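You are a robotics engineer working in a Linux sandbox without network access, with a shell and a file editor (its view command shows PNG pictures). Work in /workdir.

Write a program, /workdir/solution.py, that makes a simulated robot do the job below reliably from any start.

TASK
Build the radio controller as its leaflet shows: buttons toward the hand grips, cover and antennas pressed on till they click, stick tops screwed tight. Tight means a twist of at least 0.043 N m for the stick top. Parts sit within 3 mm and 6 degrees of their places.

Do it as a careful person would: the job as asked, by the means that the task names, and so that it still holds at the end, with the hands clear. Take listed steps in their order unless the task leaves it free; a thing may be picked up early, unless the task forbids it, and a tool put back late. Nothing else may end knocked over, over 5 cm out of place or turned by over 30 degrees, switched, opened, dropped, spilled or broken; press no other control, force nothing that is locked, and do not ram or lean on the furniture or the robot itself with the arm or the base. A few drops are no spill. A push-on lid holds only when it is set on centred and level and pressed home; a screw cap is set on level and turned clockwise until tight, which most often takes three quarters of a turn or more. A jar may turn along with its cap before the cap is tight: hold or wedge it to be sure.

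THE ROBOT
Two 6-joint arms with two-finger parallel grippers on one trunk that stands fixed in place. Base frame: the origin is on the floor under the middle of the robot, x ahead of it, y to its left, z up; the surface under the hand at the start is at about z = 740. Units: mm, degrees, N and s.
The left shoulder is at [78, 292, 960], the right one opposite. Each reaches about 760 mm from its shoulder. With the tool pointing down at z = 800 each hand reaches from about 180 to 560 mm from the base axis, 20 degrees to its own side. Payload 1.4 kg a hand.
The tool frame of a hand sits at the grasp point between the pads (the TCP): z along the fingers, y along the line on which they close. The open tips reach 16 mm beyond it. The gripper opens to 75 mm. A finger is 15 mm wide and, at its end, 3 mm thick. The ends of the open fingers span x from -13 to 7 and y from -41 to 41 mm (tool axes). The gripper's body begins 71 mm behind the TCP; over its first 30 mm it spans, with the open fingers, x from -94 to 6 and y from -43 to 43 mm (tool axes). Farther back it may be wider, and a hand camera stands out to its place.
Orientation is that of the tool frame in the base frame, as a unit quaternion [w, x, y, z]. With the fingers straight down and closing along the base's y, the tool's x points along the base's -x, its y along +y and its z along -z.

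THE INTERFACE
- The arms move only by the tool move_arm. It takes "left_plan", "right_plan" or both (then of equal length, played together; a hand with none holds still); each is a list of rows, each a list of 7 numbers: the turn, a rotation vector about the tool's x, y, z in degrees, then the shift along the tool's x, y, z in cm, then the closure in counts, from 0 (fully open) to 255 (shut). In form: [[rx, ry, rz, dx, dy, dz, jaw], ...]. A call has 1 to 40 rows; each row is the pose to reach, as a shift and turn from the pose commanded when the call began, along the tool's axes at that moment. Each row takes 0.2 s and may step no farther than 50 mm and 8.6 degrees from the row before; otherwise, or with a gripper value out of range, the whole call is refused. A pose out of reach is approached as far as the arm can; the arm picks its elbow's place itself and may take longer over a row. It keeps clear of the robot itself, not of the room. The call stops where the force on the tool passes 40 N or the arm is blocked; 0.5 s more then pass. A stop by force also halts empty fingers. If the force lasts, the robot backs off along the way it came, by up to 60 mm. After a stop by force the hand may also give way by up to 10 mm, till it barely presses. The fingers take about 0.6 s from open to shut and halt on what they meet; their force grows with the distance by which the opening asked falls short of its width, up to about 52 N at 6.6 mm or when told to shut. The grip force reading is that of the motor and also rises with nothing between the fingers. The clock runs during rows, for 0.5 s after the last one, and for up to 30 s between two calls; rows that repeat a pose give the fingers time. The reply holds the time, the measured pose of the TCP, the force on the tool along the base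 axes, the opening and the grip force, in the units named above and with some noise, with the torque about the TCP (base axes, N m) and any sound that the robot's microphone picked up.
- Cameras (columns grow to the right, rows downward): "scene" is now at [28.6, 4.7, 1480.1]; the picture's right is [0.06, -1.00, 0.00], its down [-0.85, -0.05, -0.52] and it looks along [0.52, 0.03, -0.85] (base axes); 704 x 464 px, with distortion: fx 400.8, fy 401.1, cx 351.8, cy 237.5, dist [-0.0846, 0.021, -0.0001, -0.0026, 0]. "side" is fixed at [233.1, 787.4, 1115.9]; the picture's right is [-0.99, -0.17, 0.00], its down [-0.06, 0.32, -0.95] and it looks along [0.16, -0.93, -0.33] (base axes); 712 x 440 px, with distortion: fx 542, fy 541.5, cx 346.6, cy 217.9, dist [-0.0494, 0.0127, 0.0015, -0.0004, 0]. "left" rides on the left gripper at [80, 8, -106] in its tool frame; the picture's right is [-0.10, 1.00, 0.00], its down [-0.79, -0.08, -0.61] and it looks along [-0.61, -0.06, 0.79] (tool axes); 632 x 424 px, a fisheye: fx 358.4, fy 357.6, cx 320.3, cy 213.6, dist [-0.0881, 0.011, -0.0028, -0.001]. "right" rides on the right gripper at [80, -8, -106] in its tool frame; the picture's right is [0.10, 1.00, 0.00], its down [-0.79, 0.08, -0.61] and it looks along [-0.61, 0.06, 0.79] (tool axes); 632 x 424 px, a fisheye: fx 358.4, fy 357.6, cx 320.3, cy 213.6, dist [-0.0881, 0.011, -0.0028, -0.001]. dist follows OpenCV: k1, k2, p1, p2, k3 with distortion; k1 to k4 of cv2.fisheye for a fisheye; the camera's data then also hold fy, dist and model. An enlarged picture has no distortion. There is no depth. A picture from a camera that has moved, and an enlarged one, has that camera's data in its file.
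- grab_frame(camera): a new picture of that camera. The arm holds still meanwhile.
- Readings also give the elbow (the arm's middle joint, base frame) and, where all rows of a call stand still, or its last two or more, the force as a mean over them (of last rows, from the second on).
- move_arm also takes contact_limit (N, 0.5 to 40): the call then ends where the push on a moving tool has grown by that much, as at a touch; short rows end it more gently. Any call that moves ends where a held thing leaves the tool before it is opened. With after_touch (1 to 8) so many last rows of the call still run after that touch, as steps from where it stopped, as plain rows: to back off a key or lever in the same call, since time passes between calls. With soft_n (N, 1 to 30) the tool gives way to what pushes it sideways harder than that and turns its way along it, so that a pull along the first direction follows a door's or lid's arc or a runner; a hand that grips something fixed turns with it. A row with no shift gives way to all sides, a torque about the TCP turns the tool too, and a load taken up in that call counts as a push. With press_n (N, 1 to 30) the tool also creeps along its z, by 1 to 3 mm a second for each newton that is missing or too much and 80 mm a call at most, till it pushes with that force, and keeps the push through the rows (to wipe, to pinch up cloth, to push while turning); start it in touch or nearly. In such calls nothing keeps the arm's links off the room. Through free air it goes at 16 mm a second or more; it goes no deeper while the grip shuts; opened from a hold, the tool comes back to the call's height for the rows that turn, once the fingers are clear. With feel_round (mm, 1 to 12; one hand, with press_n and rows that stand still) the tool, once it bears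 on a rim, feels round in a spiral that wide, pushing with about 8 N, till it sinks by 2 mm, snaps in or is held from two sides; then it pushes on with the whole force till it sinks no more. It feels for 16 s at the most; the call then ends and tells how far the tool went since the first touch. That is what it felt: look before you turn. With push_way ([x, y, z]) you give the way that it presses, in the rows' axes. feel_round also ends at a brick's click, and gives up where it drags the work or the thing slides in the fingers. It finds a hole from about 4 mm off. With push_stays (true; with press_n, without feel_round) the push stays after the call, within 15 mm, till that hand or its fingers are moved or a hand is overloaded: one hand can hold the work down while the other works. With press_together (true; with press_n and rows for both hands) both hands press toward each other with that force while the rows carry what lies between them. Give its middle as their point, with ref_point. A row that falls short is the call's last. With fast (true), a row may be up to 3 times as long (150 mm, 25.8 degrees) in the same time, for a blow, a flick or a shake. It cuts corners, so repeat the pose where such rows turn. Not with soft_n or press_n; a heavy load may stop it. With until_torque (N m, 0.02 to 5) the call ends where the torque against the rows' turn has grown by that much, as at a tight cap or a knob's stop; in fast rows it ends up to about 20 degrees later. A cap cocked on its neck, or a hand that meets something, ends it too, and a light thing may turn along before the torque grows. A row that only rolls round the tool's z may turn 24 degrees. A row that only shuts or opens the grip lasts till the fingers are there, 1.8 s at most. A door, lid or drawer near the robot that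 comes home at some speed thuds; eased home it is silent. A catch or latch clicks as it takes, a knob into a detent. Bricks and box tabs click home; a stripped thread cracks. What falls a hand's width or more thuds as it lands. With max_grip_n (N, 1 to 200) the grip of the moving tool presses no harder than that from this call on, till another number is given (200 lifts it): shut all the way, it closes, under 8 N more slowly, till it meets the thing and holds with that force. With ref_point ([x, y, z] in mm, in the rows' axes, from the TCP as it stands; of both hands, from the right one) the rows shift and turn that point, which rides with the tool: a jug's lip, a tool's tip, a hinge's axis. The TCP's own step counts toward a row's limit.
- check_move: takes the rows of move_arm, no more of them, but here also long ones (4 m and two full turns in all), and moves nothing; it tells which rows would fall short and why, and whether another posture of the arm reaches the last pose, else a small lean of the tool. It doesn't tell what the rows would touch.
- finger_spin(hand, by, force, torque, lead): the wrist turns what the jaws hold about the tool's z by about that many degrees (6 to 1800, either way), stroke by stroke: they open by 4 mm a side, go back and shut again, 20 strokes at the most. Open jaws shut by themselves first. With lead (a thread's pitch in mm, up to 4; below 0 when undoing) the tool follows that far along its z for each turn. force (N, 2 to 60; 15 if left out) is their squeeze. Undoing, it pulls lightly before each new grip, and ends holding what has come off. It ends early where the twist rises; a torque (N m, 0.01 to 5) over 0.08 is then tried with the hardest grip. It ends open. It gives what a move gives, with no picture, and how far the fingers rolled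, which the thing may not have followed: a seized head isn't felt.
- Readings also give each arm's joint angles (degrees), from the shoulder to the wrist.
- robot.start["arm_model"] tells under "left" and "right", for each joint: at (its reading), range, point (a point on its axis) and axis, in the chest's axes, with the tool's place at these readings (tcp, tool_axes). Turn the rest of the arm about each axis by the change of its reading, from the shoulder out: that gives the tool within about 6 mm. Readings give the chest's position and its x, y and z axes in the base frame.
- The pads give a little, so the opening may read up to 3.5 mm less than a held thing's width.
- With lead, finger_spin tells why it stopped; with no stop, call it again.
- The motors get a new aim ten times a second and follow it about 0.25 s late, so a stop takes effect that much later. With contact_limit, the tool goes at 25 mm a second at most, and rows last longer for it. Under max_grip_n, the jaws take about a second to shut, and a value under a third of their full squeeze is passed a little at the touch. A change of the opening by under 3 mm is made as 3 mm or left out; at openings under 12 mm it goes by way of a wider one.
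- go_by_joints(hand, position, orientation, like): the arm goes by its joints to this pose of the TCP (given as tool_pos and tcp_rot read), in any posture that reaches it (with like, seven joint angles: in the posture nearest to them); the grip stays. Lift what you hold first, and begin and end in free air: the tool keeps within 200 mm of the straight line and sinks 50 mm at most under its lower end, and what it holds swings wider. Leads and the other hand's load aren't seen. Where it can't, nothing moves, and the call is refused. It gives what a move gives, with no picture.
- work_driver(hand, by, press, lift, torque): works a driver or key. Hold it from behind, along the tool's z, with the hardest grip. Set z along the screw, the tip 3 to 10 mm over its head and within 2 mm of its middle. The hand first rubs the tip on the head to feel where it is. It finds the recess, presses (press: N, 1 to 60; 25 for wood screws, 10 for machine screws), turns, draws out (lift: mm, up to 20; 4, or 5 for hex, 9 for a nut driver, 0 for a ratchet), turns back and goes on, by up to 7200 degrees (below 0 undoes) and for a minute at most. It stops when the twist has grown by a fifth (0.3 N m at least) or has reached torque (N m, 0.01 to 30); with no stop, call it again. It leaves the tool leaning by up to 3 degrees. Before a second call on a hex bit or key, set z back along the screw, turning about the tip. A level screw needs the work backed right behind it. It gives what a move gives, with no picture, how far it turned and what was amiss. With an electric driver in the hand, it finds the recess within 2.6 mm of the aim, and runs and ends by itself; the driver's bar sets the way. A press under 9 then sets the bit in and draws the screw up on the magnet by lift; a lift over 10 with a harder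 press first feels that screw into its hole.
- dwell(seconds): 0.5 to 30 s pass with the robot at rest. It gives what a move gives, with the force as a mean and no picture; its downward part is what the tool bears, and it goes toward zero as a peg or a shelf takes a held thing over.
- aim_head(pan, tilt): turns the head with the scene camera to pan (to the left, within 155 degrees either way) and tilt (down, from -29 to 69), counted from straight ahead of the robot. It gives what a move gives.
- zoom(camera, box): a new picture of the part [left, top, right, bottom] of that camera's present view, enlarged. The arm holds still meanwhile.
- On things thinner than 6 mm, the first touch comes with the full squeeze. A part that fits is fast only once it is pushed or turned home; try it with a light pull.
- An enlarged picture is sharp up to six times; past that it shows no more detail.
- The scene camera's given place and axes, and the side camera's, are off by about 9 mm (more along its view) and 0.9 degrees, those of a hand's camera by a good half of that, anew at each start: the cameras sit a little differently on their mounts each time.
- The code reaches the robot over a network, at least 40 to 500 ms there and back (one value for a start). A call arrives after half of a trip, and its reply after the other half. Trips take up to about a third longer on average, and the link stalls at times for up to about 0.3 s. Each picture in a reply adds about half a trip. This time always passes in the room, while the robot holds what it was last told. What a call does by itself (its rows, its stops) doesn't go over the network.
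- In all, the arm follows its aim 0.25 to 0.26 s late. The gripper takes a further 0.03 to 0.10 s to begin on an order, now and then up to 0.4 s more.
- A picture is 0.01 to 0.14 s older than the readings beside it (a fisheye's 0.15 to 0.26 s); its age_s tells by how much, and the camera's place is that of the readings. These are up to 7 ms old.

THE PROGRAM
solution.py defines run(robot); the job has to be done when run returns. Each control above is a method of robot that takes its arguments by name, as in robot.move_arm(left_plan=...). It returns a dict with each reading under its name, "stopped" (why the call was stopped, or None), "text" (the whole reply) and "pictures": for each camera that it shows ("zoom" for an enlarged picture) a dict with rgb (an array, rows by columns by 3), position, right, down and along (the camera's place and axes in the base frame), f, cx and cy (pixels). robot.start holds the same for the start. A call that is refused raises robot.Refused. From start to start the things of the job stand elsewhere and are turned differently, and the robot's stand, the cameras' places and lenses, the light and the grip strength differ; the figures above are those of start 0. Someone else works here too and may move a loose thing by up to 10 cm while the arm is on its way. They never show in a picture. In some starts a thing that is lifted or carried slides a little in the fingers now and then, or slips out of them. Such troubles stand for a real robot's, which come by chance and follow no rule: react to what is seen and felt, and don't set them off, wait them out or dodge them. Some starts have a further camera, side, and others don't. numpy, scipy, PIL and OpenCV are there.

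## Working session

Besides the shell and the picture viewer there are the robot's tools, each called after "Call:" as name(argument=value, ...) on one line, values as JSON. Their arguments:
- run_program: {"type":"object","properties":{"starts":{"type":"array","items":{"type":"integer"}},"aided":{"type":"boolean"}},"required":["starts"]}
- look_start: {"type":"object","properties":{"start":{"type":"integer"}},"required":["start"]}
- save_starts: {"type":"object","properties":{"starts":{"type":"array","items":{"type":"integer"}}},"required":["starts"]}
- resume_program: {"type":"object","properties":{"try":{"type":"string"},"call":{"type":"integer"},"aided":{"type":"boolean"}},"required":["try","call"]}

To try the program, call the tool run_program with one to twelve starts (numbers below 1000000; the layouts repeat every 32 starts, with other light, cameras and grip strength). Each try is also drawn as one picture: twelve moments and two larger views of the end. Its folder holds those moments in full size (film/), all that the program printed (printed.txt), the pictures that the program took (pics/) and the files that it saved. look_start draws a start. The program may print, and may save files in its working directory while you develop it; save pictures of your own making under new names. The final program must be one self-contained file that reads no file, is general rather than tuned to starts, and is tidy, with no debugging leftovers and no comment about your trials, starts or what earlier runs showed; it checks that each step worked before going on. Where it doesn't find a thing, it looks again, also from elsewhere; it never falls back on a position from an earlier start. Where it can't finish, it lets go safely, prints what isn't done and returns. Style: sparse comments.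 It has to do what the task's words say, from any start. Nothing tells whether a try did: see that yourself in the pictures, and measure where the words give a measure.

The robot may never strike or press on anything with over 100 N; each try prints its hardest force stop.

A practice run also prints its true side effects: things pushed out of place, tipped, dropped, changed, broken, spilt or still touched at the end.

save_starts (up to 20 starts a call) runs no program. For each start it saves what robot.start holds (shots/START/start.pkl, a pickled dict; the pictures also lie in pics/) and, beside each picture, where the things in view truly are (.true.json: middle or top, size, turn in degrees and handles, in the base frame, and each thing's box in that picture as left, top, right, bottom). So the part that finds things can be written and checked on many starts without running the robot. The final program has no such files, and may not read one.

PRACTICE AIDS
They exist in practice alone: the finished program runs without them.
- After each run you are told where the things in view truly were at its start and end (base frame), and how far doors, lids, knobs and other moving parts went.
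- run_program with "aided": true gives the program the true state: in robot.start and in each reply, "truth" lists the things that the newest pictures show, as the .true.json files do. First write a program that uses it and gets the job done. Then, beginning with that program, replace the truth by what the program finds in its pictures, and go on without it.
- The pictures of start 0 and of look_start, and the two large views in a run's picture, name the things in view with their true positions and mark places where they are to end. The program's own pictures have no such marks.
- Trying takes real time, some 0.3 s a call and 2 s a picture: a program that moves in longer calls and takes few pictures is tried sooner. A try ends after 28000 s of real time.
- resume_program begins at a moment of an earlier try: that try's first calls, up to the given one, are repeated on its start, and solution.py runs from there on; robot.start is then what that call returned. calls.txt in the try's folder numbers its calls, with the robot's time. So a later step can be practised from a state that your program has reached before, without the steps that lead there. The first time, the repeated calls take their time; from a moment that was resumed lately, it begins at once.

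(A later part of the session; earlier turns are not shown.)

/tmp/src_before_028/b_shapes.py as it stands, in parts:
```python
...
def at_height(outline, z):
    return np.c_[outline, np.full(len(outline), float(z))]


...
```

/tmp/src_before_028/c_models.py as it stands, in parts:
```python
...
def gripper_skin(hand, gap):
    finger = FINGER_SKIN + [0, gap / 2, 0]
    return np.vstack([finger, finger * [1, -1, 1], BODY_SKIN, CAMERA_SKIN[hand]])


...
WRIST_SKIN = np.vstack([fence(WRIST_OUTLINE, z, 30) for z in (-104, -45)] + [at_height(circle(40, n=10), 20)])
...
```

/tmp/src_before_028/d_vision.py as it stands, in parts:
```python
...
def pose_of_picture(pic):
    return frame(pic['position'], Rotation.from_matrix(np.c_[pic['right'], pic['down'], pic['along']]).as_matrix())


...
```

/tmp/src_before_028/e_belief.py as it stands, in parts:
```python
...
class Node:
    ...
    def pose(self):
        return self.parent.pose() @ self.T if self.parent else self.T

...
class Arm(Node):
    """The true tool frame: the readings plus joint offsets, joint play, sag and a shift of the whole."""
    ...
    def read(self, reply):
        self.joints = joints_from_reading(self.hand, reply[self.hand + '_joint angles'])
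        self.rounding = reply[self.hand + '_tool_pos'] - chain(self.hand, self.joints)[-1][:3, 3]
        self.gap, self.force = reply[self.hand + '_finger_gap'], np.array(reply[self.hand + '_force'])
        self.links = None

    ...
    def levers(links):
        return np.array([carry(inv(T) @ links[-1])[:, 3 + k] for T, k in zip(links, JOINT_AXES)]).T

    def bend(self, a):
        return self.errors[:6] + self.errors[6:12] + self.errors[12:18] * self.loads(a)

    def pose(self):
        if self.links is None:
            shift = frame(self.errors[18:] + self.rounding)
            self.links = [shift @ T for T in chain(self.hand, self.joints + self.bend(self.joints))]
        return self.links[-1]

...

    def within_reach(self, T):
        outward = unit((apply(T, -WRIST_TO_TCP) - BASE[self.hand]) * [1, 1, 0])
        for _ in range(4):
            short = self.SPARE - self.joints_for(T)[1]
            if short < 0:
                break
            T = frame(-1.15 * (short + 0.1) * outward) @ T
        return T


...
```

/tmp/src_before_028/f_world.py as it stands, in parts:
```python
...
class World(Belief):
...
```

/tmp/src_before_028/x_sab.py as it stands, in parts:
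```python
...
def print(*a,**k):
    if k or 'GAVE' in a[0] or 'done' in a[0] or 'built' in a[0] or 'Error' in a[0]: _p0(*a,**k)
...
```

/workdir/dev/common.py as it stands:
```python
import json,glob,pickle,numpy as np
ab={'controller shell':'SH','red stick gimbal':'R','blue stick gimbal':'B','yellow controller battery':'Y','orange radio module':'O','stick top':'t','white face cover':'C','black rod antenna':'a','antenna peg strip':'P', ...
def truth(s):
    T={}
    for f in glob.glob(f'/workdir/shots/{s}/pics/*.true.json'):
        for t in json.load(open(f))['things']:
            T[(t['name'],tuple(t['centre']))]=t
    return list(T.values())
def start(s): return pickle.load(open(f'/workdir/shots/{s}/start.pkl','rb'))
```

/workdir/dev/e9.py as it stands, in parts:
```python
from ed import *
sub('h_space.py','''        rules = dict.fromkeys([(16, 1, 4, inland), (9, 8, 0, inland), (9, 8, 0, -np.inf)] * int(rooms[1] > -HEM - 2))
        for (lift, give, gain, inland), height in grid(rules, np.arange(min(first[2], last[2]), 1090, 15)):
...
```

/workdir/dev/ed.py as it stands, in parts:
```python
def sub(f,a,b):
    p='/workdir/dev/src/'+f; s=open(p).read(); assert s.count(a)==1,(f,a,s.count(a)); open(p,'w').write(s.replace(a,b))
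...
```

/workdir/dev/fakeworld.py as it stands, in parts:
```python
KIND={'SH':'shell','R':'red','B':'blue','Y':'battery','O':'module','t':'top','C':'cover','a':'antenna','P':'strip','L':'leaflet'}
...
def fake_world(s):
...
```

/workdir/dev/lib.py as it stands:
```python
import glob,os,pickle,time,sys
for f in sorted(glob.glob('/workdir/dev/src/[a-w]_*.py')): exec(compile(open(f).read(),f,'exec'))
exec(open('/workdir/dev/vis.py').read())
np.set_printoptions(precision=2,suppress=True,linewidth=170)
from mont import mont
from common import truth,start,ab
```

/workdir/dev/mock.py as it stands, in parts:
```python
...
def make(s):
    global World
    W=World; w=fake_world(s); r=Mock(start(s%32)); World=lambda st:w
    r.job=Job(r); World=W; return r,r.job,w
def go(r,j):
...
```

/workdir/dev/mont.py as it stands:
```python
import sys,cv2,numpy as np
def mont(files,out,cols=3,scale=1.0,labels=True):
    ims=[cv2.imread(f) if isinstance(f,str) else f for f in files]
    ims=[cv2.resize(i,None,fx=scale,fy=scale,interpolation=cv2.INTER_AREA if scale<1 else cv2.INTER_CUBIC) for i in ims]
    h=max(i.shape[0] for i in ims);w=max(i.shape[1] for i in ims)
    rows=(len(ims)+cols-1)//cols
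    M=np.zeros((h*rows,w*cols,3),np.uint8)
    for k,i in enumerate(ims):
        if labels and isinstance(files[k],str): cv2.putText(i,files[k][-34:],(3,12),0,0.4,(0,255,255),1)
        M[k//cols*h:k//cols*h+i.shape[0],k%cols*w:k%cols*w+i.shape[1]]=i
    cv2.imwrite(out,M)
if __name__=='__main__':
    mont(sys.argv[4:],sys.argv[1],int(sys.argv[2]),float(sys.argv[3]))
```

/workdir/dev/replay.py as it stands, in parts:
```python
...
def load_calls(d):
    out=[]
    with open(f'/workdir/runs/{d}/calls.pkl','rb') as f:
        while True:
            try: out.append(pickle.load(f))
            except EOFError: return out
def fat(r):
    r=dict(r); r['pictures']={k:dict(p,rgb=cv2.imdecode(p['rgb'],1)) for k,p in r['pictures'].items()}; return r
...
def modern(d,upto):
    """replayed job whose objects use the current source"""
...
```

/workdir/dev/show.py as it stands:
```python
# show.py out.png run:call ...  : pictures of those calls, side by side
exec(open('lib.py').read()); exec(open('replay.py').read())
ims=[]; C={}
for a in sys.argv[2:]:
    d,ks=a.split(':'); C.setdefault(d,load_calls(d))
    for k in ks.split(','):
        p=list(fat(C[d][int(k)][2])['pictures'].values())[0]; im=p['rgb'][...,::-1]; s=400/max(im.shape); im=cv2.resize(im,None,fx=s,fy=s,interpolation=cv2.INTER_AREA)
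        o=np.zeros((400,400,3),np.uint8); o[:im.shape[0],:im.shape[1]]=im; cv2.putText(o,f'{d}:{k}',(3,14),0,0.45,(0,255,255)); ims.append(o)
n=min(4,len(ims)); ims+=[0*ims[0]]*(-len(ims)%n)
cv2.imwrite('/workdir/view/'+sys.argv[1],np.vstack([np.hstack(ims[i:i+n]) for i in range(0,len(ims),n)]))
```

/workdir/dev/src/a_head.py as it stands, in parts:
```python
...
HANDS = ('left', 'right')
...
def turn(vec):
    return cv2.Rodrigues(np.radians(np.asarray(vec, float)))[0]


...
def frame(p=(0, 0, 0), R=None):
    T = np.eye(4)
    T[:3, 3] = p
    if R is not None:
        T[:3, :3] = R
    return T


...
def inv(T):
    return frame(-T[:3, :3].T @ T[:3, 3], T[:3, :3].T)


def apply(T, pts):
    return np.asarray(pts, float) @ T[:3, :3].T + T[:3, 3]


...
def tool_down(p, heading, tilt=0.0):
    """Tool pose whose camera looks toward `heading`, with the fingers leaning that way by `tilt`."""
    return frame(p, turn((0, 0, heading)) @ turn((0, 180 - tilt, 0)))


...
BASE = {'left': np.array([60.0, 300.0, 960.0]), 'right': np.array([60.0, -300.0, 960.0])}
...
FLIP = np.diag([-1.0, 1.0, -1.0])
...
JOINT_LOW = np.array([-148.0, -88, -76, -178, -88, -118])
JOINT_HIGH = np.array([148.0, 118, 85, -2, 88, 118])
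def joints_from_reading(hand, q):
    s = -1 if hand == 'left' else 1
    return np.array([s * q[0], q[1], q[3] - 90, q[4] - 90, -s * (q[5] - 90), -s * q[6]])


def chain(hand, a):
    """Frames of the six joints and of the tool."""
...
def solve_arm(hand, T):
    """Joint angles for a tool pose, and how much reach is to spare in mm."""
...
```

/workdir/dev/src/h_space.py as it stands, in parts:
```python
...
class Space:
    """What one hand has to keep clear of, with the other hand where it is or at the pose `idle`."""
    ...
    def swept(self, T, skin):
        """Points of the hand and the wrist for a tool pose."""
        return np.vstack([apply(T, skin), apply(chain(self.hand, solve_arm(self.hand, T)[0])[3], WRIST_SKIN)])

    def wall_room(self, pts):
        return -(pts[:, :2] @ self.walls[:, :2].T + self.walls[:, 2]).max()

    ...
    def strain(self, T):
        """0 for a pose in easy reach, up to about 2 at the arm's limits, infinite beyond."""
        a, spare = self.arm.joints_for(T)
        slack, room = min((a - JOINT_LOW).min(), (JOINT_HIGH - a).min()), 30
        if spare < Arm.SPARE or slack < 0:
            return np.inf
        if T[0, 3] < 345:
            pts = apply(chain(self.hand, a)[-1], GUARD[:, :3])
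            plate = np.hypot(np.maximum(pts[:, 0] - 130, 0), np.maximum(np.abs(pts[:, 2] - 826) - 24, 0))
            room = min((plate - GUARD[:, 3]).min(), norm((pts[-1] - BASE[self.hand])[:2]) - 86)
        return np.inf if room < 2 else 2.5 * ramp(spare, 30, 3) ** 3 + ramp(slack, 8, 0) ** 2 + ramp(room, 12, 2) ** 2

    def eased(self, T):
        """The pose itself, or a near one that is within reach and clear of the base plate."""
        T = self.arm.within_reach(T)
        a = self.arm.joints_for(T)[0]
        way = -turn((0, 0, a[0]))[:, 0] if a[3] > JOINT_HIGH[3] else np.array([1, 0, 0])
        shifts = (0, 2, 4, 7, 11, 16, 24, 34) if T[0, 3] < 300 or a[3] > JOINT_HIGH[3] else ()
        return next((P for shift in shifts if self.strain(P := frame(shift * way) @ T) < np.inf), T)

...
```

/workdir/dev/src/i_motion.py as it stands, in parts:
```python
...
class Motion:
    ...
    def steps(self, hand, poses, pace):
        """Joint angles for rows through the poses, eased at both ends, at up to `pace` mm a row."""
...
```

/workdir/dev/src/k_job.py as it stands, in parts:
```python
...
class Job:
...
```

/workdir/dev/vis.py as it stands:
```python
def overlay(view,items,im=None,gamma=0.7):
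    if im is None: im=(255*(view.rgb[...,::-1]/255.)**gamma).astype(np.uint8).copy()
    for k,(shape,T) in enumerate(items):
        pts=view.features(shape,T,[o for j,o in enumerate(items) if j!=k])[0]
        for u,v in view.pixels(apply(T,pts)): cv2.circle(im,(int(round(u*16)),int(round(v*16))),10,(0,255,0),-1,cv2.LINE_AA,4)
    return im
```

```bash
cd /workdir/dev; cat > t63.py <<'E'
exec(open('lib.py').read()); exec(open('replay.py').read())
C=load_calls('028_start226')
for k in (55,56,57,58):
    print(k,[t for t in C[k][2]['text'].split('\n') if not t.startswith(('right_','chest','head'))])
st=C[0][2]; print(st['arm_model']['left']['range'])
T=chain('left',joints_from_reading('left',st['left_joint angles']))[-1]
for k,(n,arg,r) in enumerate(C[:61]):
    if n=='move_arm' and 'left_plan' in arg:
        Ts=[T@frame(np.array(w[3:6])*10,turn(w[:3])) for w in arg['left_plan']]; T=Ts[-1]
        if k in (56,58):
            for P in Ts: print(k,P[:3,3],*solve_arm('left',P))
E
OMP_NUM_THREADS=1 python t63.py; python show.py a.png 028_start226:59,63; ls ../runs/028_start226/film | head -20
```

```text
55 ['t: 50.7', 'left_tool_pos: [194.1, 123.5, 864.4]', 'left_tcp_rot: [-0.19, -0.221, 0.953, -0.081]', 'left_force: [0.3, -0.2, -2.2]', 'left_moment: [-0.03, -0.01, -0.01]', 'left_finger_gap: 39.4', 'left_grip_force: 54.4', 'left_joint angles: [28.0, 9.8, 0.0, 130.0, 51.1, 68.7, 52.0]', 'left_elbow: [117.1, 268.9, 1220.1]', "left joints allow a turn about the tool's z of: [180.0, -60.0]"]
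56 ['t: 55.2', 'left_tool_pos: [402.5, -67.6, 855.6]', 'left_tcp_rot: [-0.157, -0.231, 0.952, -0.129]', 'left_force: [-9.7, 6.0, -2.8]', 'left_moment: [-0.36, -0.54, -0.02]', 'left_finger_gap: 39.4', 'left_grip_force: 54.5', 'left_joint angles: [35.3, 66.7, 0.0, 36.5, 77.4, 66.6, 62.5]', 'left_elbow: [274.0, 148.0, 1063.9]', "left joints allow a turn about the tool's z of: [0.0, -50.0]"]
57 ['t: 56.9', 'left_tool_pos: [407.3, -68.5, 855.4]', 'left_tcp_rot: [-0.151, -0.232, 0.951, -0.135]', 'left_force: [3.5, -1.9, -0.3]', 'left_moment: [-0.08, -0.07, -0.04]', 'left_finger_gap: 39.4', 'left_grip_force: 54.4', 'left_joint angles: [35.1, 67.1, 0.0, 35.7, 76.9, 66.6, 62.5]', 'left_elbow: [275.2, 148.9, 1062.8]', "left joints allow a turn about the tool's z of: [20.0, -50.0]"]
58 ['t: 58.2', 'left_tool_pos: [424.4, -79.9, 867.4]', 'left_tcp_rot: [-0.119, -0.222, 0.953, -0.17]', 'left_force: [-7.8, 4.6, -1.8]', 'left_moment: [-0.26, -0.33, -0.02]', 'left_finger_gap: 39.4', 'left_grip_force: 54.4', 'left_joint angles: [35.0, 67.7, 0.0, 31.7, 74.9, 66.7, 62.4]', 'left_elbow: [275.9, 148.2, 1060.1]', "left joints allow a turn about the tool's z of: [10.0, -50.0]"]
[[-148.0, 173.0], [-88.0, 118.0], [0.0, 0.0], [2.0, 175.0], [-88.0, 88.0], [2.0, 178.0], [-118.0, 118.0]]
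56 [202.61 114.99 865.65] [-28.58  12.35  36.83 -37.86 -21.75  52.93] 231.39341880162578
56 [219.15 102.32 865.57] [-29.16  16.22  31.8  -36.91 -21.95  53.79] 212.79383200134174
56 [236.92  88.15 865.34] [-29.79  20.38  26.09 -35.61 -22.16  54.68] 192.3938685765176
56 [253.57  74.24 865.11] [-30.39  24.32  20.39 -34.09 -22.36  55.54] 172.79164036007552
56 [269.12  60.64 864.89] [-30.97  28.1   14.67 -32.39 -22.55  56.36] 154.02972442236774
56 [283.61  47.47 864.67] [-31.52  31.74   8.97 -30.55 -22.74  57.13] 136.17581499190806
56 [297.05  34.74 864.46] [-32.05  35.27   3.26 -28.57 -22.91  57.87] 119.25588733633094
56 [309.44  22.54 864.24] [-32.54  38.7   -2.45 -26.49 -23.08  58.57] 103.3307221495889
56 [320.84  10.93 864.03] [-33.01  42.04  -8.16 -24.32 -23.23  59.22] 88.41757203163411
56 [331.24   0.   863.83] [-33.44  45.32 -13.86 -22.06 -23.37  59.83] 74.56906622317774
56 [340.66 -10.19 863.62] [-33.83  48.54 -19.57 -19.73 -23.5   60.38] 61.82233143887714
56 [349.15 -19.62 863.42] [-34.19  51.7  -25.28 -17.32 -23.62  60.89] 50.17700566349913
56 [356.64 -28.18 863.23] [-34.52  54.81 -30.98 -14.85 -23.73  61.35] 39.72921590166112
56 [363.25 -35.93 863.03] [-34.82  57.89 -36.72 -12.31 -23.83  61.76] 30.38058551821092
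56 [368.87 -42.6  862.85] [-35.07  60.89 -42.38  -9.75 -23.91  62.11] 22.366772544615174
56 [373.59 -48.36 862.67] [-35.28  63.86 -48.04  -7.13 -23.98  62.42] 15.540274463695084
56 [376.33 -51.71 862.56] [-35.41  65.87 -51.94  -5.3  -24.03  62.59] 11.561489064010459
56 [377.55 -53.2  862.5 ] [-35.46  66.87 -53.87  -4.38 -24.04  62.67] 9.797671767634995
58 [406.43 -68.46 861.65] [-35.11  67.51 -56.38 -11.07 -23.52  62.47] 7.728721438297725
58 [406.36 -68.4  865.66] [-35.11  67.76 -57.78  -9.85 -23.52  62.47] 6.683173810418339
00_0s.png
01_28s.png
02_75s.png
03_121s.png
04_189s.png
05_285s.png
06_429s.png
07_546s.png
08_652s.png
09_786s.png
10_973s.png
11_1086s.png
```

```bash
cd /workdir/dev; grep -n "WRIST_SKIN\|^LINKS" -A3 src/c_models.py | head -40; cat replay.py; cat fakeworld.py
```

```text
201:WRIST_SKIN = np.vstack([fence(WRIST_OUTLINE, z, 30) for z in (-104, -45)] + [at_height(circle(40, n=10), 20)])
202:LINKS = [link_shape(circle(50, n=8), -110, 45), link_shape(oblong(90, 90), -45, 310),
203-         link_shape(span(-45, 285, -42, 42), -40, 100), link_shape(WRIST_OUTLINE, -108, 40)]
204-BASE_PLATE = link_shape(oblong(300, 800), -30, 30), frame((13, 0, 827))
# replay(run_dir, upto): re-run the current src against the recorded replies; returns the job at that call
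class Done(BaseException): pass
class Refused(Exception): pass
def load_calls(d):
    out=[]
    with open(f'/workdir/runs/{d}/calls.pkl','rb') as f:
        while True:
            try: out.append(pickle.load(f))
            except EOFError: return out
def fat(r):
    r=dict(r); r['pictures']={k:dict(p,rgb=cv2.imdecode(p['rgb'],1)) for k,p in r['pictures'].items()}; return r
class Replay:
    Refused=Refused
    def __init__(s,d,upto=None):
        s.calls=load_calls(d); s.start=fat(s.calls[0][2]); s.k=0; s.upto=upto or len(s.calls)-1
    def __getattr__(s,name):
        def call(**k):
            if s.k>=s.upto: raise Done()
            s.k+=1; n,a,r=s.calls[s.k]
            if n!=name: print('diverged at',s.k,n,name); raise Done()
            if isinstance(r,str): raise Refused(r)
            return fat(r)
        return call
def replay(d,upto=None):
    src=open(f'/workdir/runs/{d}/solution.py').read().replace("open('log.txt','w')","open('/tmp/log.txt','w')").replace("open('calls.pkl','wb')","open('/dev/null','wb')")
    g={}; exec(compile(src,d,'exec'),g); jobs=[]; init=g['Job'].__init__
    def i2(self,*a): init(self,*a); jobs.append(self)
    g['Job'].__init__=i2
    try: g['run'](Replay(d,upto))
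    except Done: pass
    jobs[0].g=g; return jobs[0]
def modern(d,upto):
    """replayed job whose objects use the current source"""
    import io
    with contextlib.redirect_stdout(io.StringIO()): j=replay(d,upto)
    w=j.world
    for o in [j,w,j.eyes,j.motion,w.room]+w.nodes+j.steps: o.__class__=globals()[type(o).__name__]
    for t in w.things+[w.leaflet]:
        t.shape=SHAPES[t.kind]
        for k,v in vars(Thing(t.kind,w.room)).items(): vars(t).setdefault(k,v)
    j.calls=j.eyes.robot._r.calls
    return j
def view_of(j,k):
    n,a,r=j.calls[k]; p=list(fat(r)['pictures'].values())[0]
    return j.eyes.view(a['camera'],p if n=='zoom' else straighten(p))
KIND={'SH':'shell','R':'red','B':'blue','Y':'battery','O':'module','t':'top','C':'cover','a':'antenna','P':'strip','L':'leaflet'}
def true_poses(s):
    out=[]; seen=[]
    for q in [s%32]+[x for x in (32,33,34,35,39,40,52,59,61,64,1000,1001,5002) if x%32==s%32]:
        for t in truth(q):
            if t['name'] not in ab: continue
            k=KIND[ab[t['name']]]
            if any(k==k2 and norm(np.subtract(c,t['centre']))<5 for k2,c in seen): continue
            seen.append((k,t['centre']))
            out.append((k,flat(*t['centre'][:2],t['yaw'])@frame({'shell':(0,3,0),'leaflet':(0,-95,0),'antenna':(0,0,8)}.get(k,(0,0,0)))))
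    return out
def fake_world(s):
    w=World(start(s%32))
    for k,T in true_poses(s): w.stand([t for t in w.all(k)+[w.leaflet] if not t.found][0],T,1,1)
    nut=[t for q in [s%32]+[x for x in (39,40,52,59,61) if x%32==s%32] for t in truth(q) if t['name']=='brass thumb nut']
    nut=nut or [dict(yaw=-45,centre=[250,460,746])]
    yaw=nut[0]['yaw']; R=turn((0,0,yaw)); n=min(nut,key=lambda t:np.dot(t['centre'],R[:,1]))
    w.table=frame(np.r_[n['centre'][:2],TABLE],R); P=apply(inv(w.table),TABLE_SPOTS)
    w.lay_mat((P[...,0]>105)&(P[...,0]<float(os.environ.get("WALL",748)))&(P[...,1]>-325)&(P[...,1]<400),np.float32(TABLE_SPOTS[...,0]>120))
    return w
```

View /workdir/runs/028_start226/film/02_75s.png

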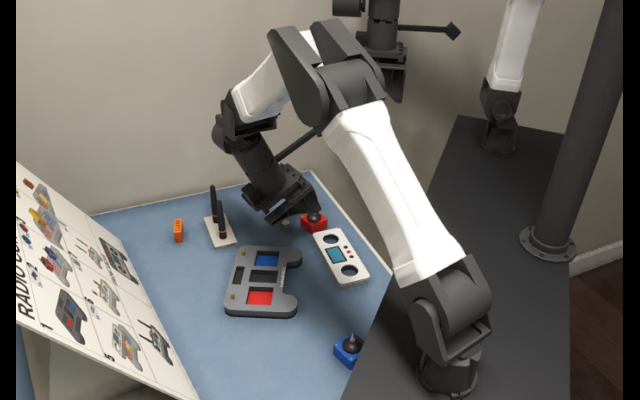

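View /workdir/view/a.png

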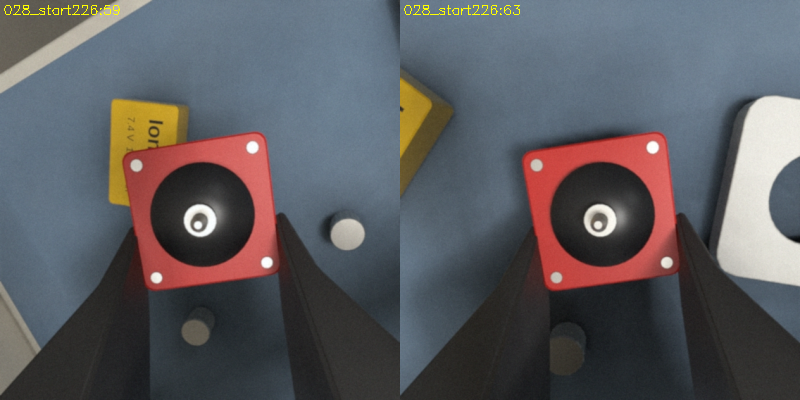

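```bash
cd /workdir/dev; sed -n 196,201p src/c_models.py; cat > t64.py <<'E'
exec(open('lib.py').read()); exec(open('replay.py').read()); exec(open('fakeworld.py').read())
def tab(s): return fake_world(s).table
for run,k,hand,s in (('028_start226',56,'left',2),('028_start226',58,'left',2)):
    j=modern(run,k); w=j.world; sp=Space(w,hand); arm=w.arms[hand]; T=arm.pose(); B=inv(tab(s))
    pts=apply(arm.links[3],WRIST_SKIN); g=apply(T,gripper_skin(hand,40))
    print(k,'wall_room wrist',sp.wall_room(pts),'swept',sp.wall_room(sp.swept(T,gripper_skin(hand,40))),'grip',sp.wall_room(g),'table x: wrist',apply(B,pts)[:,0].max(),'grip',apply(B,g)[:,0].max())
    print('mat',apply(B,at_height(w.mat,740))[:,:2].round(0).tolist(), 'errors',arm.errors[:6])
E
OMP_NUM_THREADS=1 python t64.py; grep -h "leant on" ../runs/0*/log.txt ../runs/0*/printed.txt | cut -c1-260 | head
```

```text
    s.solid(outline, z0, z1)
    return s


WRIST_OUTLINE = oblong(146, 84, 34, 35)[np.arange(28) % 7 % 3 == 0]
WRIST_SKIN = np.vstack([fence(WRIST_OUTLINE, z, 30) for z in (-104, -45)] + [at_height(circle(40, n=10), 20)])
56 wall_room wrist 30.670447132384027 swept 35.94899764195276 grip 78.78581142327681 table x: wrist 716.5837140796082 grip 668.7793414855672
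mat [[179.0, 135.0], [185.0, -328.0], [750.0, -321.0], [744.0, 142.0]] errors [-0.44 -0.41  0.37  4.07  2.3  -2.66]
58 wall_room wrist 23.06735241124636 swept 32.461888503159514 grip 56.47389298253893 table x: wrist 724.1326839108062 grip 691.0081806785132
mat [[179.0, 135.0], [185.0, -328.0], [750.0, -321.0], [744.0, 142.0]] errors [-0.44 -0.41  0.37  4.07  2.3  -2.66]
[192] NOTE move_arm ['the right forearm leant on something, up to 10 N']
[194] NOTE move_arm ['the right forearm leant on something, up to 4 N']
[196] NOTE move_arm ['the right forearm leant on something, up to 5 N']
[197] NOTE move_arm ['the right forearm leant on something, up to 6 N']
[198] NOTE move_arm ['the right forearm leant on something, up to 4 N']
[306] NOTE move_arm ['the right forearm leant on something, up to 17 N', 'stops so far: 1', 'stopped in row 3 (right hand): the arm was blocked; the commanded pose is now the measured one']
[322] NOTE move_arm ['the right forearm leant on something, up to 10 N', 'stops so far: 2', 'stopped in row 2 (right hand): the arm was blocked; the commanded pose is now the measured one']
[337] NOTE move_arm ['the right forearm leant on something, up to 27 N', 'stops so far: 3', 'stopped in row 4 (right hand): the arm was blocked; the commanded pose is now the measured one']
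[355] NOTE move_arm ['the right forearm leant on something, up to 29 N', 'stops so far: 4', 'stopped in row 4 (right hand): the arm was blocked; the commanded pose is now the measured one']
[170] NOTE move_arm ['the right forearm leant on something, up to 27 N', 'stopped in row 34 (right hand): the arm was blocked; the commanded pose is now the measured one']
```

```bash
cd /workdir/dev; cat > t65.py <<'E'
exec(open('lib.py').read()); exec(open('replay.py').read())
C=load_calls('028_start226'); w=World(fat(C[0][2])); M=w.cameras['left'].T
r=C[59][2]; print(r['text'][:700]); pic=r['pictures']['zoom']; T=pose_of_picture(pic)@inv(M); print(T[:3,3],solve_arm('left',T))
# all rests with q3>-16 or spare<12: misses
out=[]
for d in sorted(glob.glob('/workdir/runs/02[03468]_*')):
    C=load_calls(os.path.basename(d)); st=C[0][2]
    T={h:chain(h,joints_from_reading(h,st[h+'_joint angles']))[-1] for h in HANDS}
    for k,(n,arg,r) in enumerate(C):
        if n!='move_arm' or isinstance(r,str): continue
        h='left' if 'left_plan' in arg else 'right'; x=arg[h+'_plan'][-1]; T[h]=T[h]@frame(np.array(x[3:6])*10,turn(x[:3]))
        q=joints_from_reading(h,r[h+'_joint angles']); aim,sp=solve_arm(h,T[h])
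        if r['stopped']: T[h]=chain(h,q)[-1]; continue
        if 'out of reach' in r['text']: break
        out.append((os.path.basename(d),k,h,sp,aim,q-aim,np.array(r[h+'_force']),len(arg[h+'_plan'])))
pickle.dump(out,open('/tmp/misses.pkl','wb'))
near=[o for o in out if o[3]<14]; print(len(near))
for o in sorted(near,key=lambda o:-abs(o[5][1:4].sum()))[:14]: print(o[0],o[1],o[2],o[7],'%.1f'%o[3],o[4].round(0),o[5].round(1),o[6])
print()
for o in sorted([o for o in out if o[3]<60],key=lambda o:-o[4][3])[:14]: print(o[0],o[1],o[2],o[7],'%.1f'%o[3],o[4].round(0),o[5].round(1),o[6])
E
OMP_NUM_THREADS=1 python t65.py
```

```text
2.11 times; it has an f, cx and cy of its own
[424.   -80.15 866.97] (array([-35.09,  68.38, -59.59, -14.22, -23.4 ,  62.39]), np.float64(5.438614724159834))
683
028_start226 56 left 18 9.8 [-35.  67. -54.  -4. -24.  63.] [ 0.2 -0.2  0.4 -8.2  0.6 -0.2] [-9.7  6.  -2.8]
028_start226 58 left 2 6.7 [-35.  68. -58. -10. -24.  62.] [ 0.1 -0.1 -0.5 -5.2  0.2 -0.1] [-7.8  4.6 -1.8]
020_start25 522 left 1 4.2 [-24.  68. -62. -38.  -5.  -3.] [-0.   3.6 -3.3  3.2  0.1  0.2] [ 7.3 -4.  -1. ]
028_start249 581 left 3 6.6 [-24.  69. -58. -43.  -5.  -3.] [ 0.1  4.5 -4.3  2.4  0.1  0.1] [ 6.  -2.8 -2. ]
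020_start25 527 left 1 5.5 [-24.  69. -60. -41.  -5.  -4.] [-0.2 -2.2  1.5 -1.9 -0.   0.1] [ 2.  -1.1  0.9]
026_start25 550 left 8 5.1 [-24.  67. -60. -39.  -5.  -4.] [-0.   1.8 -1.4  2.   0.1  0.2] [ 8.  -3.8 -0.6]
020_start9 252 left 12 6.8 [-11.  73. -58. -49.  -1.   2.] [ 0.2 -0.4  2.9 -0.2  0.   0.2] [-8.2  1.1 -0.7]
028_start281 580 left 12 3.4 [-24.  67. -63. -35.  -4.  -4.] [-0.7  1.6 -1.6  2.   0.2  0.6] [ 0.9 -0.4  0.5]
026_start217 541 left 1 4.6 [-24.  68. -61. -38.  -5.  -4.] [-0.1 -0.7  3.9 -1.4  0.1  0.1] [ 7.3 -3.6  0.1]
026_start217 542 left 1 4.6 [-24.  68. -61. -38.  -5.  -4.] [-0.1 -0.7  3.9 -1.4  0.1  0.1] [ 6.6 -4.2  0.6]
026_start217 553 left 8 3.1 [-28.  78. -64. -44.  16.  24.] [ 0.1  2.4 -3.6  3.  -0.2 -0.2] [ 4.7 -2.9 -0.8]
028_start281 582 left 1 3.4 [-24.  69. -63. -37.  -4.  -4.] [-0.5 -1.7  2.1 -1.9 -0.   0.3] [ 2.2 -1.   1. ]
028_start281 581 left 3 3.4 [-24.  69. -63. -37.  -4.  -4.] [-0.5 -1.7  2.2 -2.  -0.   0.3] [ 5.2 -3.8  0.1]
026_start25 518 left 16 11.4 [-19.  62. -52. -33. -14. -22.] [-0.2  0.5 -1.2  2.3  0.3 -0.2] [ 1.2 -0.7  0.3]

028_start223 223 right 22 32.3 [-12.  58. -35.  -2. -20.  41.] [ 0.  -0.7  0.8 -3.4  0.3  0.3] [-8.4  1.5 -1.4]
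028_start235 227 left 9 13.5 [-43.  50. -50.  -2.   0. 105.] [ 0.  -1.1  2.1 -1.7 -0.  -0.2] [-6.   5.8 -3.3]
028_start223 235 right 6 34.4 [-12.  56. -34.  -2. -20.  41.] [ 0.1  0.8 -0.1 -2.7  0.1 -0.2] [-0.1 -0.6 -1.4]
028_start244 602 right 7 4.7 [  18.   59.  -61.   -3.   12. -107.] [-0.  -0.6  2.2 -1.2 -0.1 -0.1] [ 3.4  0.6 -0.3]
028_start235 215 left 16 13.6 [-43.  50. -50.  -3.  -0. 105.] [ 0.1  0.1  0.3 -1.   0.1 -0.2] [-1.5  2.8 -2.1]
028_start226 56 left 18 9.8 [-35.  67. -54.  -4. -24.  63.] [ 0.2 -0.2  0.4 -8.2  0.6 -0.2] [-9.7  6.  -2.8]
026_start22 621 left 9 20.0 [-27.  58. -44.  -5.   9. -49.] [-0.1  0.   1.3 -0.8  0.1 -0.1] [-6.9  3.1 -1.8]
028_start244 555 right 21 7.7 [ 34.  61. -56.  -5.   1. 103.] [-0.2 -1.2  2.1 -1.2  0.  -0.3] [-6.7 -4.9 -1.1]
028_start281 308 left 3 25.3 [-32.  58. -40.  -6.   9. -56.] [-0.4  0.4  1.  -0.7 -0.1 -0.2] [-0.6  0.3 -0.3]
023_start146 287 left 7 4.6 [-26.  69. -61.  -6.  14.  85.] [ 0.2  0.1  0.1  0.  -0.2  0.1] [-6.4  3.4 -0.8]
023_start146 288 left 1 4.6 [-26.  69. -61.  -6.  14.  85.] [ 0.1  0.2 -0.4  0.2 -0.2  0.2] [-1.2  0.9  0.9]
023_start146 289 left 1 4.6 [-26.  69. -61.  -6.  14.  85.] [ 0.1  0.2 -0.4  0.2 -0.2  0.2] [-1.5  1.6 -0.2]
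028_start244 603 right 34 17.5 [ 60.  52. -46.  -6. -12.  91.] [-0.3  0.4 -0.4  0.3  0.3  0. ] [2.5 3.4 0.6]
028_start244 205 right 27 4.1 [ 42.  68. -62.  -7.  -8. -90.] [ 0.  -0.8  1.7 -0.9  0.3  0.3] [-3.4 -3.3 -0.5]
```

```bash
cd /workdir/dev; cat > t66.py <<'E'
exec(open('lib.py').read()); exec(open('replay.py').read())
out=pickle.load(open('/tmp/misses.pkl','rb'))
sel=[o for o in out if o[4][3]>-7.5 or abs(o[4][5])>113]
print(len(sel))
E={}
for o in sorted(sel,key=lambda o:o[5][3])[:10]+sorted([o for o in sel if abs(o[4][5])>113],key=lambda o:-abs(o[5][5]))[:5]:
    if o[0] not in E: E[o[0]]={h:a.errors[:6] for h,a in modern(o[0],40).world.arms.items()}
    print(o[0],o[1],o[2],o[7],'%.1f'%o[3],o[4].round(1),o[5].round(1),'offs',E[o[0]][o[2]][3:].round(1),flush=True)
E
OMP_NUM_THREADS=2 timeout 560 python t66.py
```

```text
111
028_start226 56 left 18 9.8 [-35.5  66.9 -53.9  -4.4 -24.   62.7] [ 0.2 -0.2  0.4 -8.2  0.6 -0.2] offs [ 4.4  2.2 -2.9]
028_start223 223 right 22 32.3 [-11.8  57.9 -35.5  -1.8 -19.9  41.1] [ 0.  -0.7  0.8 -3.4  0.3  0.3] offs [ 2.8  0.3 -3.6]
028_start223 235 right 6 34.4 [-12.1  56.5 -34.2  -2.4 -20.3  41.5] [ 0.1  0.8 -0.1 -2.7  0.1 -0.2] offs [ 2.8  0.3 -3.6]
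028_start235 227 left 9 13.5 [-42.6  50.  -50.   -2.1   0.3 104.9] [ 0.  -1.1  2.1 -1.7 -0.  -0.2] offs [ 2.  -0.2 -1.7]
023_start155 159 right 4 16.6 [  22.7   74.8  -47.1  -38.1   23.  -118. ] [-0.1 -1.4 -1.2 -1.3  1.6  0.3] offs [ 2.8 -2.6 -0.2]
028_start244 602 right 7 4.7 [  17.6   59.5  -60.7   -2.7   11.5 -107.1] [-0.  -0.6  2.2 -1.2 -0.1 -0.1] offs [ 0.1 -0.3 -0.8]
028_start244 555 right 21 7.7 [ 33.9  61.  -56.4  -4.8   0.8 102.5] [-0.2 -1.2  2.1 -1.2  0.  -0.3] offs [ 0.1 -0.3 -0.8]
028_start235 215 left 16 13.6 [-42.8  50.  -49.8  -2.9  -0.1 105.1] [ 0.1  0.1  0.3 -1.   0.1 -0.2] offs [ 2.  -0.2 -1.7]
028_start245 587 left 15 4.4 [ -38.8   65.3  -61.3   -7.3   12.9 -111.8] [ 0.1 -0.7  1.5 -0.9 -0.1  0.3] offs [-1.5 -1.2 -0. ]
028_start244 205 right 27 4.1 [ 42.3  68.1 -61.8  -6.8  -7.8 -90.4] [ 0.  -0.8  1.7 -0.9  0.3  0.3] offs [ 0.1 -0.3 -0.8]
023_start135 104 left 3 58.1 [ -34.8   57.4  -21.3  -42.4    9.7 -118.2] [-0.3 -0.2 -0.3  0.4  0.4  0.7] offs [0.9 0.4 0.3]
023_start135 106 left 3 58.8 [ -34.7   58.3  -21.   -43.6    9.7 -118.1] [-0.3 -0.4 -0.4  0.7  0.4  0.6] offs [0.9 0.4 0.3]
023_start155 149 right 1 14.4 [  22.6   69.9  -49.1  -34.9   24.  -118.1] [ 0.   0.8 -0.9  0.8 -0.2  0.6] offs [ 2.8 -2.6 -0.2]
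023_start135 100 left 2 55.0 [ -34.9   56.1  -22.9  -40.1    9.7 -118. ] [-0.2  0.3 -0.7  1.3  0.1  0.6] offs [0.9 0.4 0.3]
023_start135 102 left 1 57.2 [ -34.7   56.2  -21.8  -41.1   10.2 -118.1] [-0.5  0.2 -0.4  0.6 -0.1  0.6] offs [0.9 0.4 0.3]
```

```bash
cd /workdir/dev; cp -r src /tmp/src_028; cat > e12.py <<'E'
from ed import *
sub('e_belief.py','''    def within_reach(self, T):''','''    def slack(self, a):
        """How far each joint is from its stops, which hold both for its reading and for its true angle."""
        both = np.array([a, a + self.bend(a)])
        return np.minimum(both - JOINT_LOW, JOINT_HIGH - both).min(0)

    def within_reach(self, T):''')
sub('h_space.py','''        slack, room = min((a - JOINT_LOW).min(), (JOINT_HIGH - a).min()), 30
''','''        slack, room = self.arm.slack(a).min(), 30
''')
sub('h_space.py','''        way = -turn((0, 0, a[0]))[:, 0] if a[3] > JOINT_HIGH[3] else np.array([1, 0, 0])
        shifts = (0, 2, 4, 7, 11, 16, 24, 34) if T[0, 3] < 300 or a[3] > JOINT_HIGH[3] else ()
''','''        stopped = self.arm.slack(a)[3] < 0
        way = -turn((0, 0, a[0]))[:, 0] if stopped else np.array([1, 0, 0])
        shifts = (0, 2, 4, 7, 11, 16, 24, 34) if T[0, 3] < 300 or stopped else ()
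''')
E
python e12.py; grep -n "JOINT_HIGH\|JOINT_LOW" src/[a-w]*.py | cut -c1-110
python - <<'E'
s=open('/workdir/dev/mock.py').read()
s=s.replace("    r.job=Job(r);","    for a in w.arms.values(): a.errors[3:6]=eval(os.environ.get('OFF','0,0,0')); a.errors[18:]=-FLIP@a.levers(chain(a.hand,solve_arm(a.hand,tool_down(BASE[a.hand]+(340,0,-100),0))[0]))[:3]@a.errors[:6]; a.links=None\n    r.job=Job(r);")
open('/workdir/dev/mock.py','w').write(s)
E
(OFF=6,0,5 OMP_NUM_THREADS=1 WALL=740 python mock.py $(seq 0 31) > /tmp/mock_p.txt 2>&1 &) ; OFF=5,0,-5 OMP_NUM_THREADS=1 WALL=740 python mock.py $(seq 0 31) > /tmp/mock_m.txt 2>&1; sleep 45; cat /tmp/mock_p.txt /tmp/mock_m.txt | grep '\[\|STUCK\|Error' | cut -c1-420; wc -l /tmp/mock_p.txt /tmp/mock_m.txt
```

```text
src/a_head.py:116:JOINT_LOW = np.array([-148.0, -88, -76, -178, -88, -118])
src/a_head.py:117:JOINT_HIGH = np.array([148.0, 118, 85, -2, 88, 118])
src/e_belief.py:93:        return np.minimum(both - JOINT_LOW, JOINT_HIGH - both).min(0)
Still running in the background as job /tmp/bash_jobs.1000/cdce1249bf95 (pid 13124).
```

```bash
cat /tmp/bash_jobs.1000/cdce1249bf95/stdout
```

```text
src/a_head.py:116:JOINT_LOW = np.array([-148.0, -88, -76, -178, -88, -118])
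src/a_head.py:117:JOINT_HIGH = np.array([148.0, 118, 85, -2, 88, 118])
src/e_belief.py:93:        return np.minimum(both - JOINT_LOW, JOINT_HIGH - both).min(0)
28 red:l0 blu:r0 [there is no way to get hold of the battery] STUCK too many tries at the battery | 91s sim 16s cpu
  32 /tmp/mock_p.txt
  32 /tmp/mock_m.txt
  64 total
```

```bash
cd /workdir/dev; grep "^28" /tmp/mock_p.txt /tmp/mock_m.txt; cat > t67.py <<'E'
# t67.py LAYOUT KIND N: random arm offsets, does the job get past this part?
src=open('mock.py').read().split("if __name__")[0]; exec(src)
s,kind,n=int(sys.argv[1]),sys.argv[2],int(sys.argv[3])
if os.environ.get('OLD'): Arm.slack=lambda s,a:np.minimum(a-JOINT_LOW,JOINT_HIGH-a)
for seed in range(n):
    rng=np.random.default_rng(seed); o=rng.normal(0,3,3).round(1); os.environ['OFF']=','.join(map(str,o))
    r,j,w=make(s); j.steps=j.steps[:1+max(k for k,t in enumerate(j.steps) if t.kind==kind)] if False else j.steps
    todo=j.todo; j.todo=lambda:(t if any(x.kind==kind for x in t) else []) if (t:=todo()) else []
    print(o,go(r,j)[:200],flush=True)
E
(OLD=1 OMP_NUM_THREADS=1 WALL=740 timeout 500 python t67.py 28 battery 14 > /tmp/o1.txt 2>&1 &); OMP_NUM_THREADS=1 WALL=740 timeout 500 python t67.py 28 battery 14; sleep 10; echo OLD; cat /tmp/o1.txt
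```

```text
/tmp/mock_p.txt:28 red:l0 blu:r0 ant:r8> bat:r-24~> bat:r0 mod:r0 cov:l-20~> cov:l16 top:r0 top:r51~R-25> top:r0 ant:l0 ant:r0 | 891s sim 48s cpu
/tmp/mock_m.txt:28 red:l0 blu:r0 [there is no way to get hold of the battery] STUCK too many tries at the battery | 91s sim 16s cpu
[ 0.4 -0.4  1.9] red:l8 blu:r0 ant:r8> bat:r-24~> bat:r0 | 182s sim 21s cpu
[1.  2.5 1. ] red:l8 blu:r0 ant:r8> bat:r-24~> bat:r0 | 181s sim 22s cpu
[ 0.6 -1.6 -1.2] red:l8 blu:r0 ant:r8> bat:r-24~> bat:r0 | 183s sim 22s cpu
[ 6.1 -7.7  1.3] red:l8 blu:r0 [there is no way to get hold of the battery] STUCK too many tries at the battery | 92s sim 16s cpu
[-2.  -0.5  5. ] red:l8 blu:r0 ant:r8> bat:r-24~> bat:r0 | 182s sim 19s cpu
[-2.4 -4.  -0.7] red:l16 blu:r0 ant:r8> bat:r-24~> bat:r0 | 181s sim 19s cpu
[ 3.2  5.3 -7.7] red:l0 blu:r0 [there is no way to get hold of the battery] STUCK too many tries at the battery | 91s sim 17s cpu
[ 0.   0.9 -0.8] red:l8 blu:r0 ant:r8> bat:r-24~> bat:r0 | 181s sim 21s cpu
[-5.2 -4.  -4.1] red:l16 blu:r0 ant:r8> bat:r-24~> bat:r0 | 181s sim 19s cpu
[-2.4  0.7 -5. ] red:l8 blu:r0 ant:r8> bat:r-24~> bat:r0 | 183s sim 21s cpu
[-3.3 -2.2 -2.3] red:l8 blu:r0 ant:r8> bat:r-24~> bat:r0 | 183s sim 19s cpu
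[0.1 4.1 3.7] red:l8 blu:r0 ant:r8> bat:r-24~> bat:r0 | 181s sim 21s cpu
[-0.   3.1  2.2] red:l8 blu:r0 ant:r8> bat:r-24~> bat:r0 | 181s sim 22s cpu
[ 5.5 -9.2  2.9] red:l8 blu:r0 [there is no way to get hold of the battery] STUCK too many tries at the battery | 91s sim 16s cpu
OLD
[ 0.4 -0.4  1.9] red:l8 blu:r0 ant:r8> bat:r-24~> bat:r0 | 182s sim 20s cpu
[1.  2.5 1. ] red:l8 blu:r0 ant:r8> bat:r-24~> bat:r0 | 181s sim 21s cpu
[ 0.6 -1.6 -1.2] red:l8 blu:r0 ant:r8> bat:r-24~> bat:r0 | 183s sim 21s cpu
[ 6.1 -7.7  1.3] red:l8 blu:r0 [there is no way to get hold of the battery] STUCK too many tries at the battery | 90s sim 15s cpu
[-2.  -0.5  5. ] red:l8 blu:r0 ant:r8> bat:r-24~> bat:r0 | 182s sim 18s cpu
[-2.4 -4.  -0.7] red:l16 blu:r0 ant:r8> bat:r-24~> bat:r0 | 181s sim 18s cpu
[ 3.2  5.3 -7.7] red:l0 blu:r0 [there is no way to get hold of the battery] STUCK too many tries at the battery | 90s sim 16s cpu
[ 0.   0.9 -0.8] red:l8 blu:r0 ant:r8> bat:r-24~> bat:r0 | 181s sim 20s cpu
[-5.2 -4.  -4.1] red:l16 blu:r0 ant:r8> bat:r-24~> bat:r0 | 181s sim 19s cpu
[-2.4  0.7 -5. ] red:l8 blu:r0 ant:r8> bat:r-24~> bat:r0 | 183s sim 21s cpu
[-3.3 -2.2 -2.3] red:l8 blu:r0 ant:r8> bat:r-24~> bat:r0 | 183s sim 18s cpu
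[0.1 4.1 3.7] red:l8 blu:r0 ant:r8> bat:r-24~> bat:r0 | 181s sim 20s cpu
[-0.   3.1  2.2] red:l8 blu:r0 ant:r8> bat:r-24~> bat:r0 | 181s sim 21s cpu
[ 5.5 -9.2  2.9] red:l8 blu:r0 [there is no way to get hold of the battery] STUCK too many tries at the battery | 90s sim 15s cpu
```

```bash
cd /workdir; ls shots/28/pics
```

```text
000_left.json
000_left.png
000_left.true.json
000_right.json
000_right.png
000_right.true.json
000_scene.json
000_scene.png
000_scene.true.json
000_side.json
000_side.png
000_side.true.json
```

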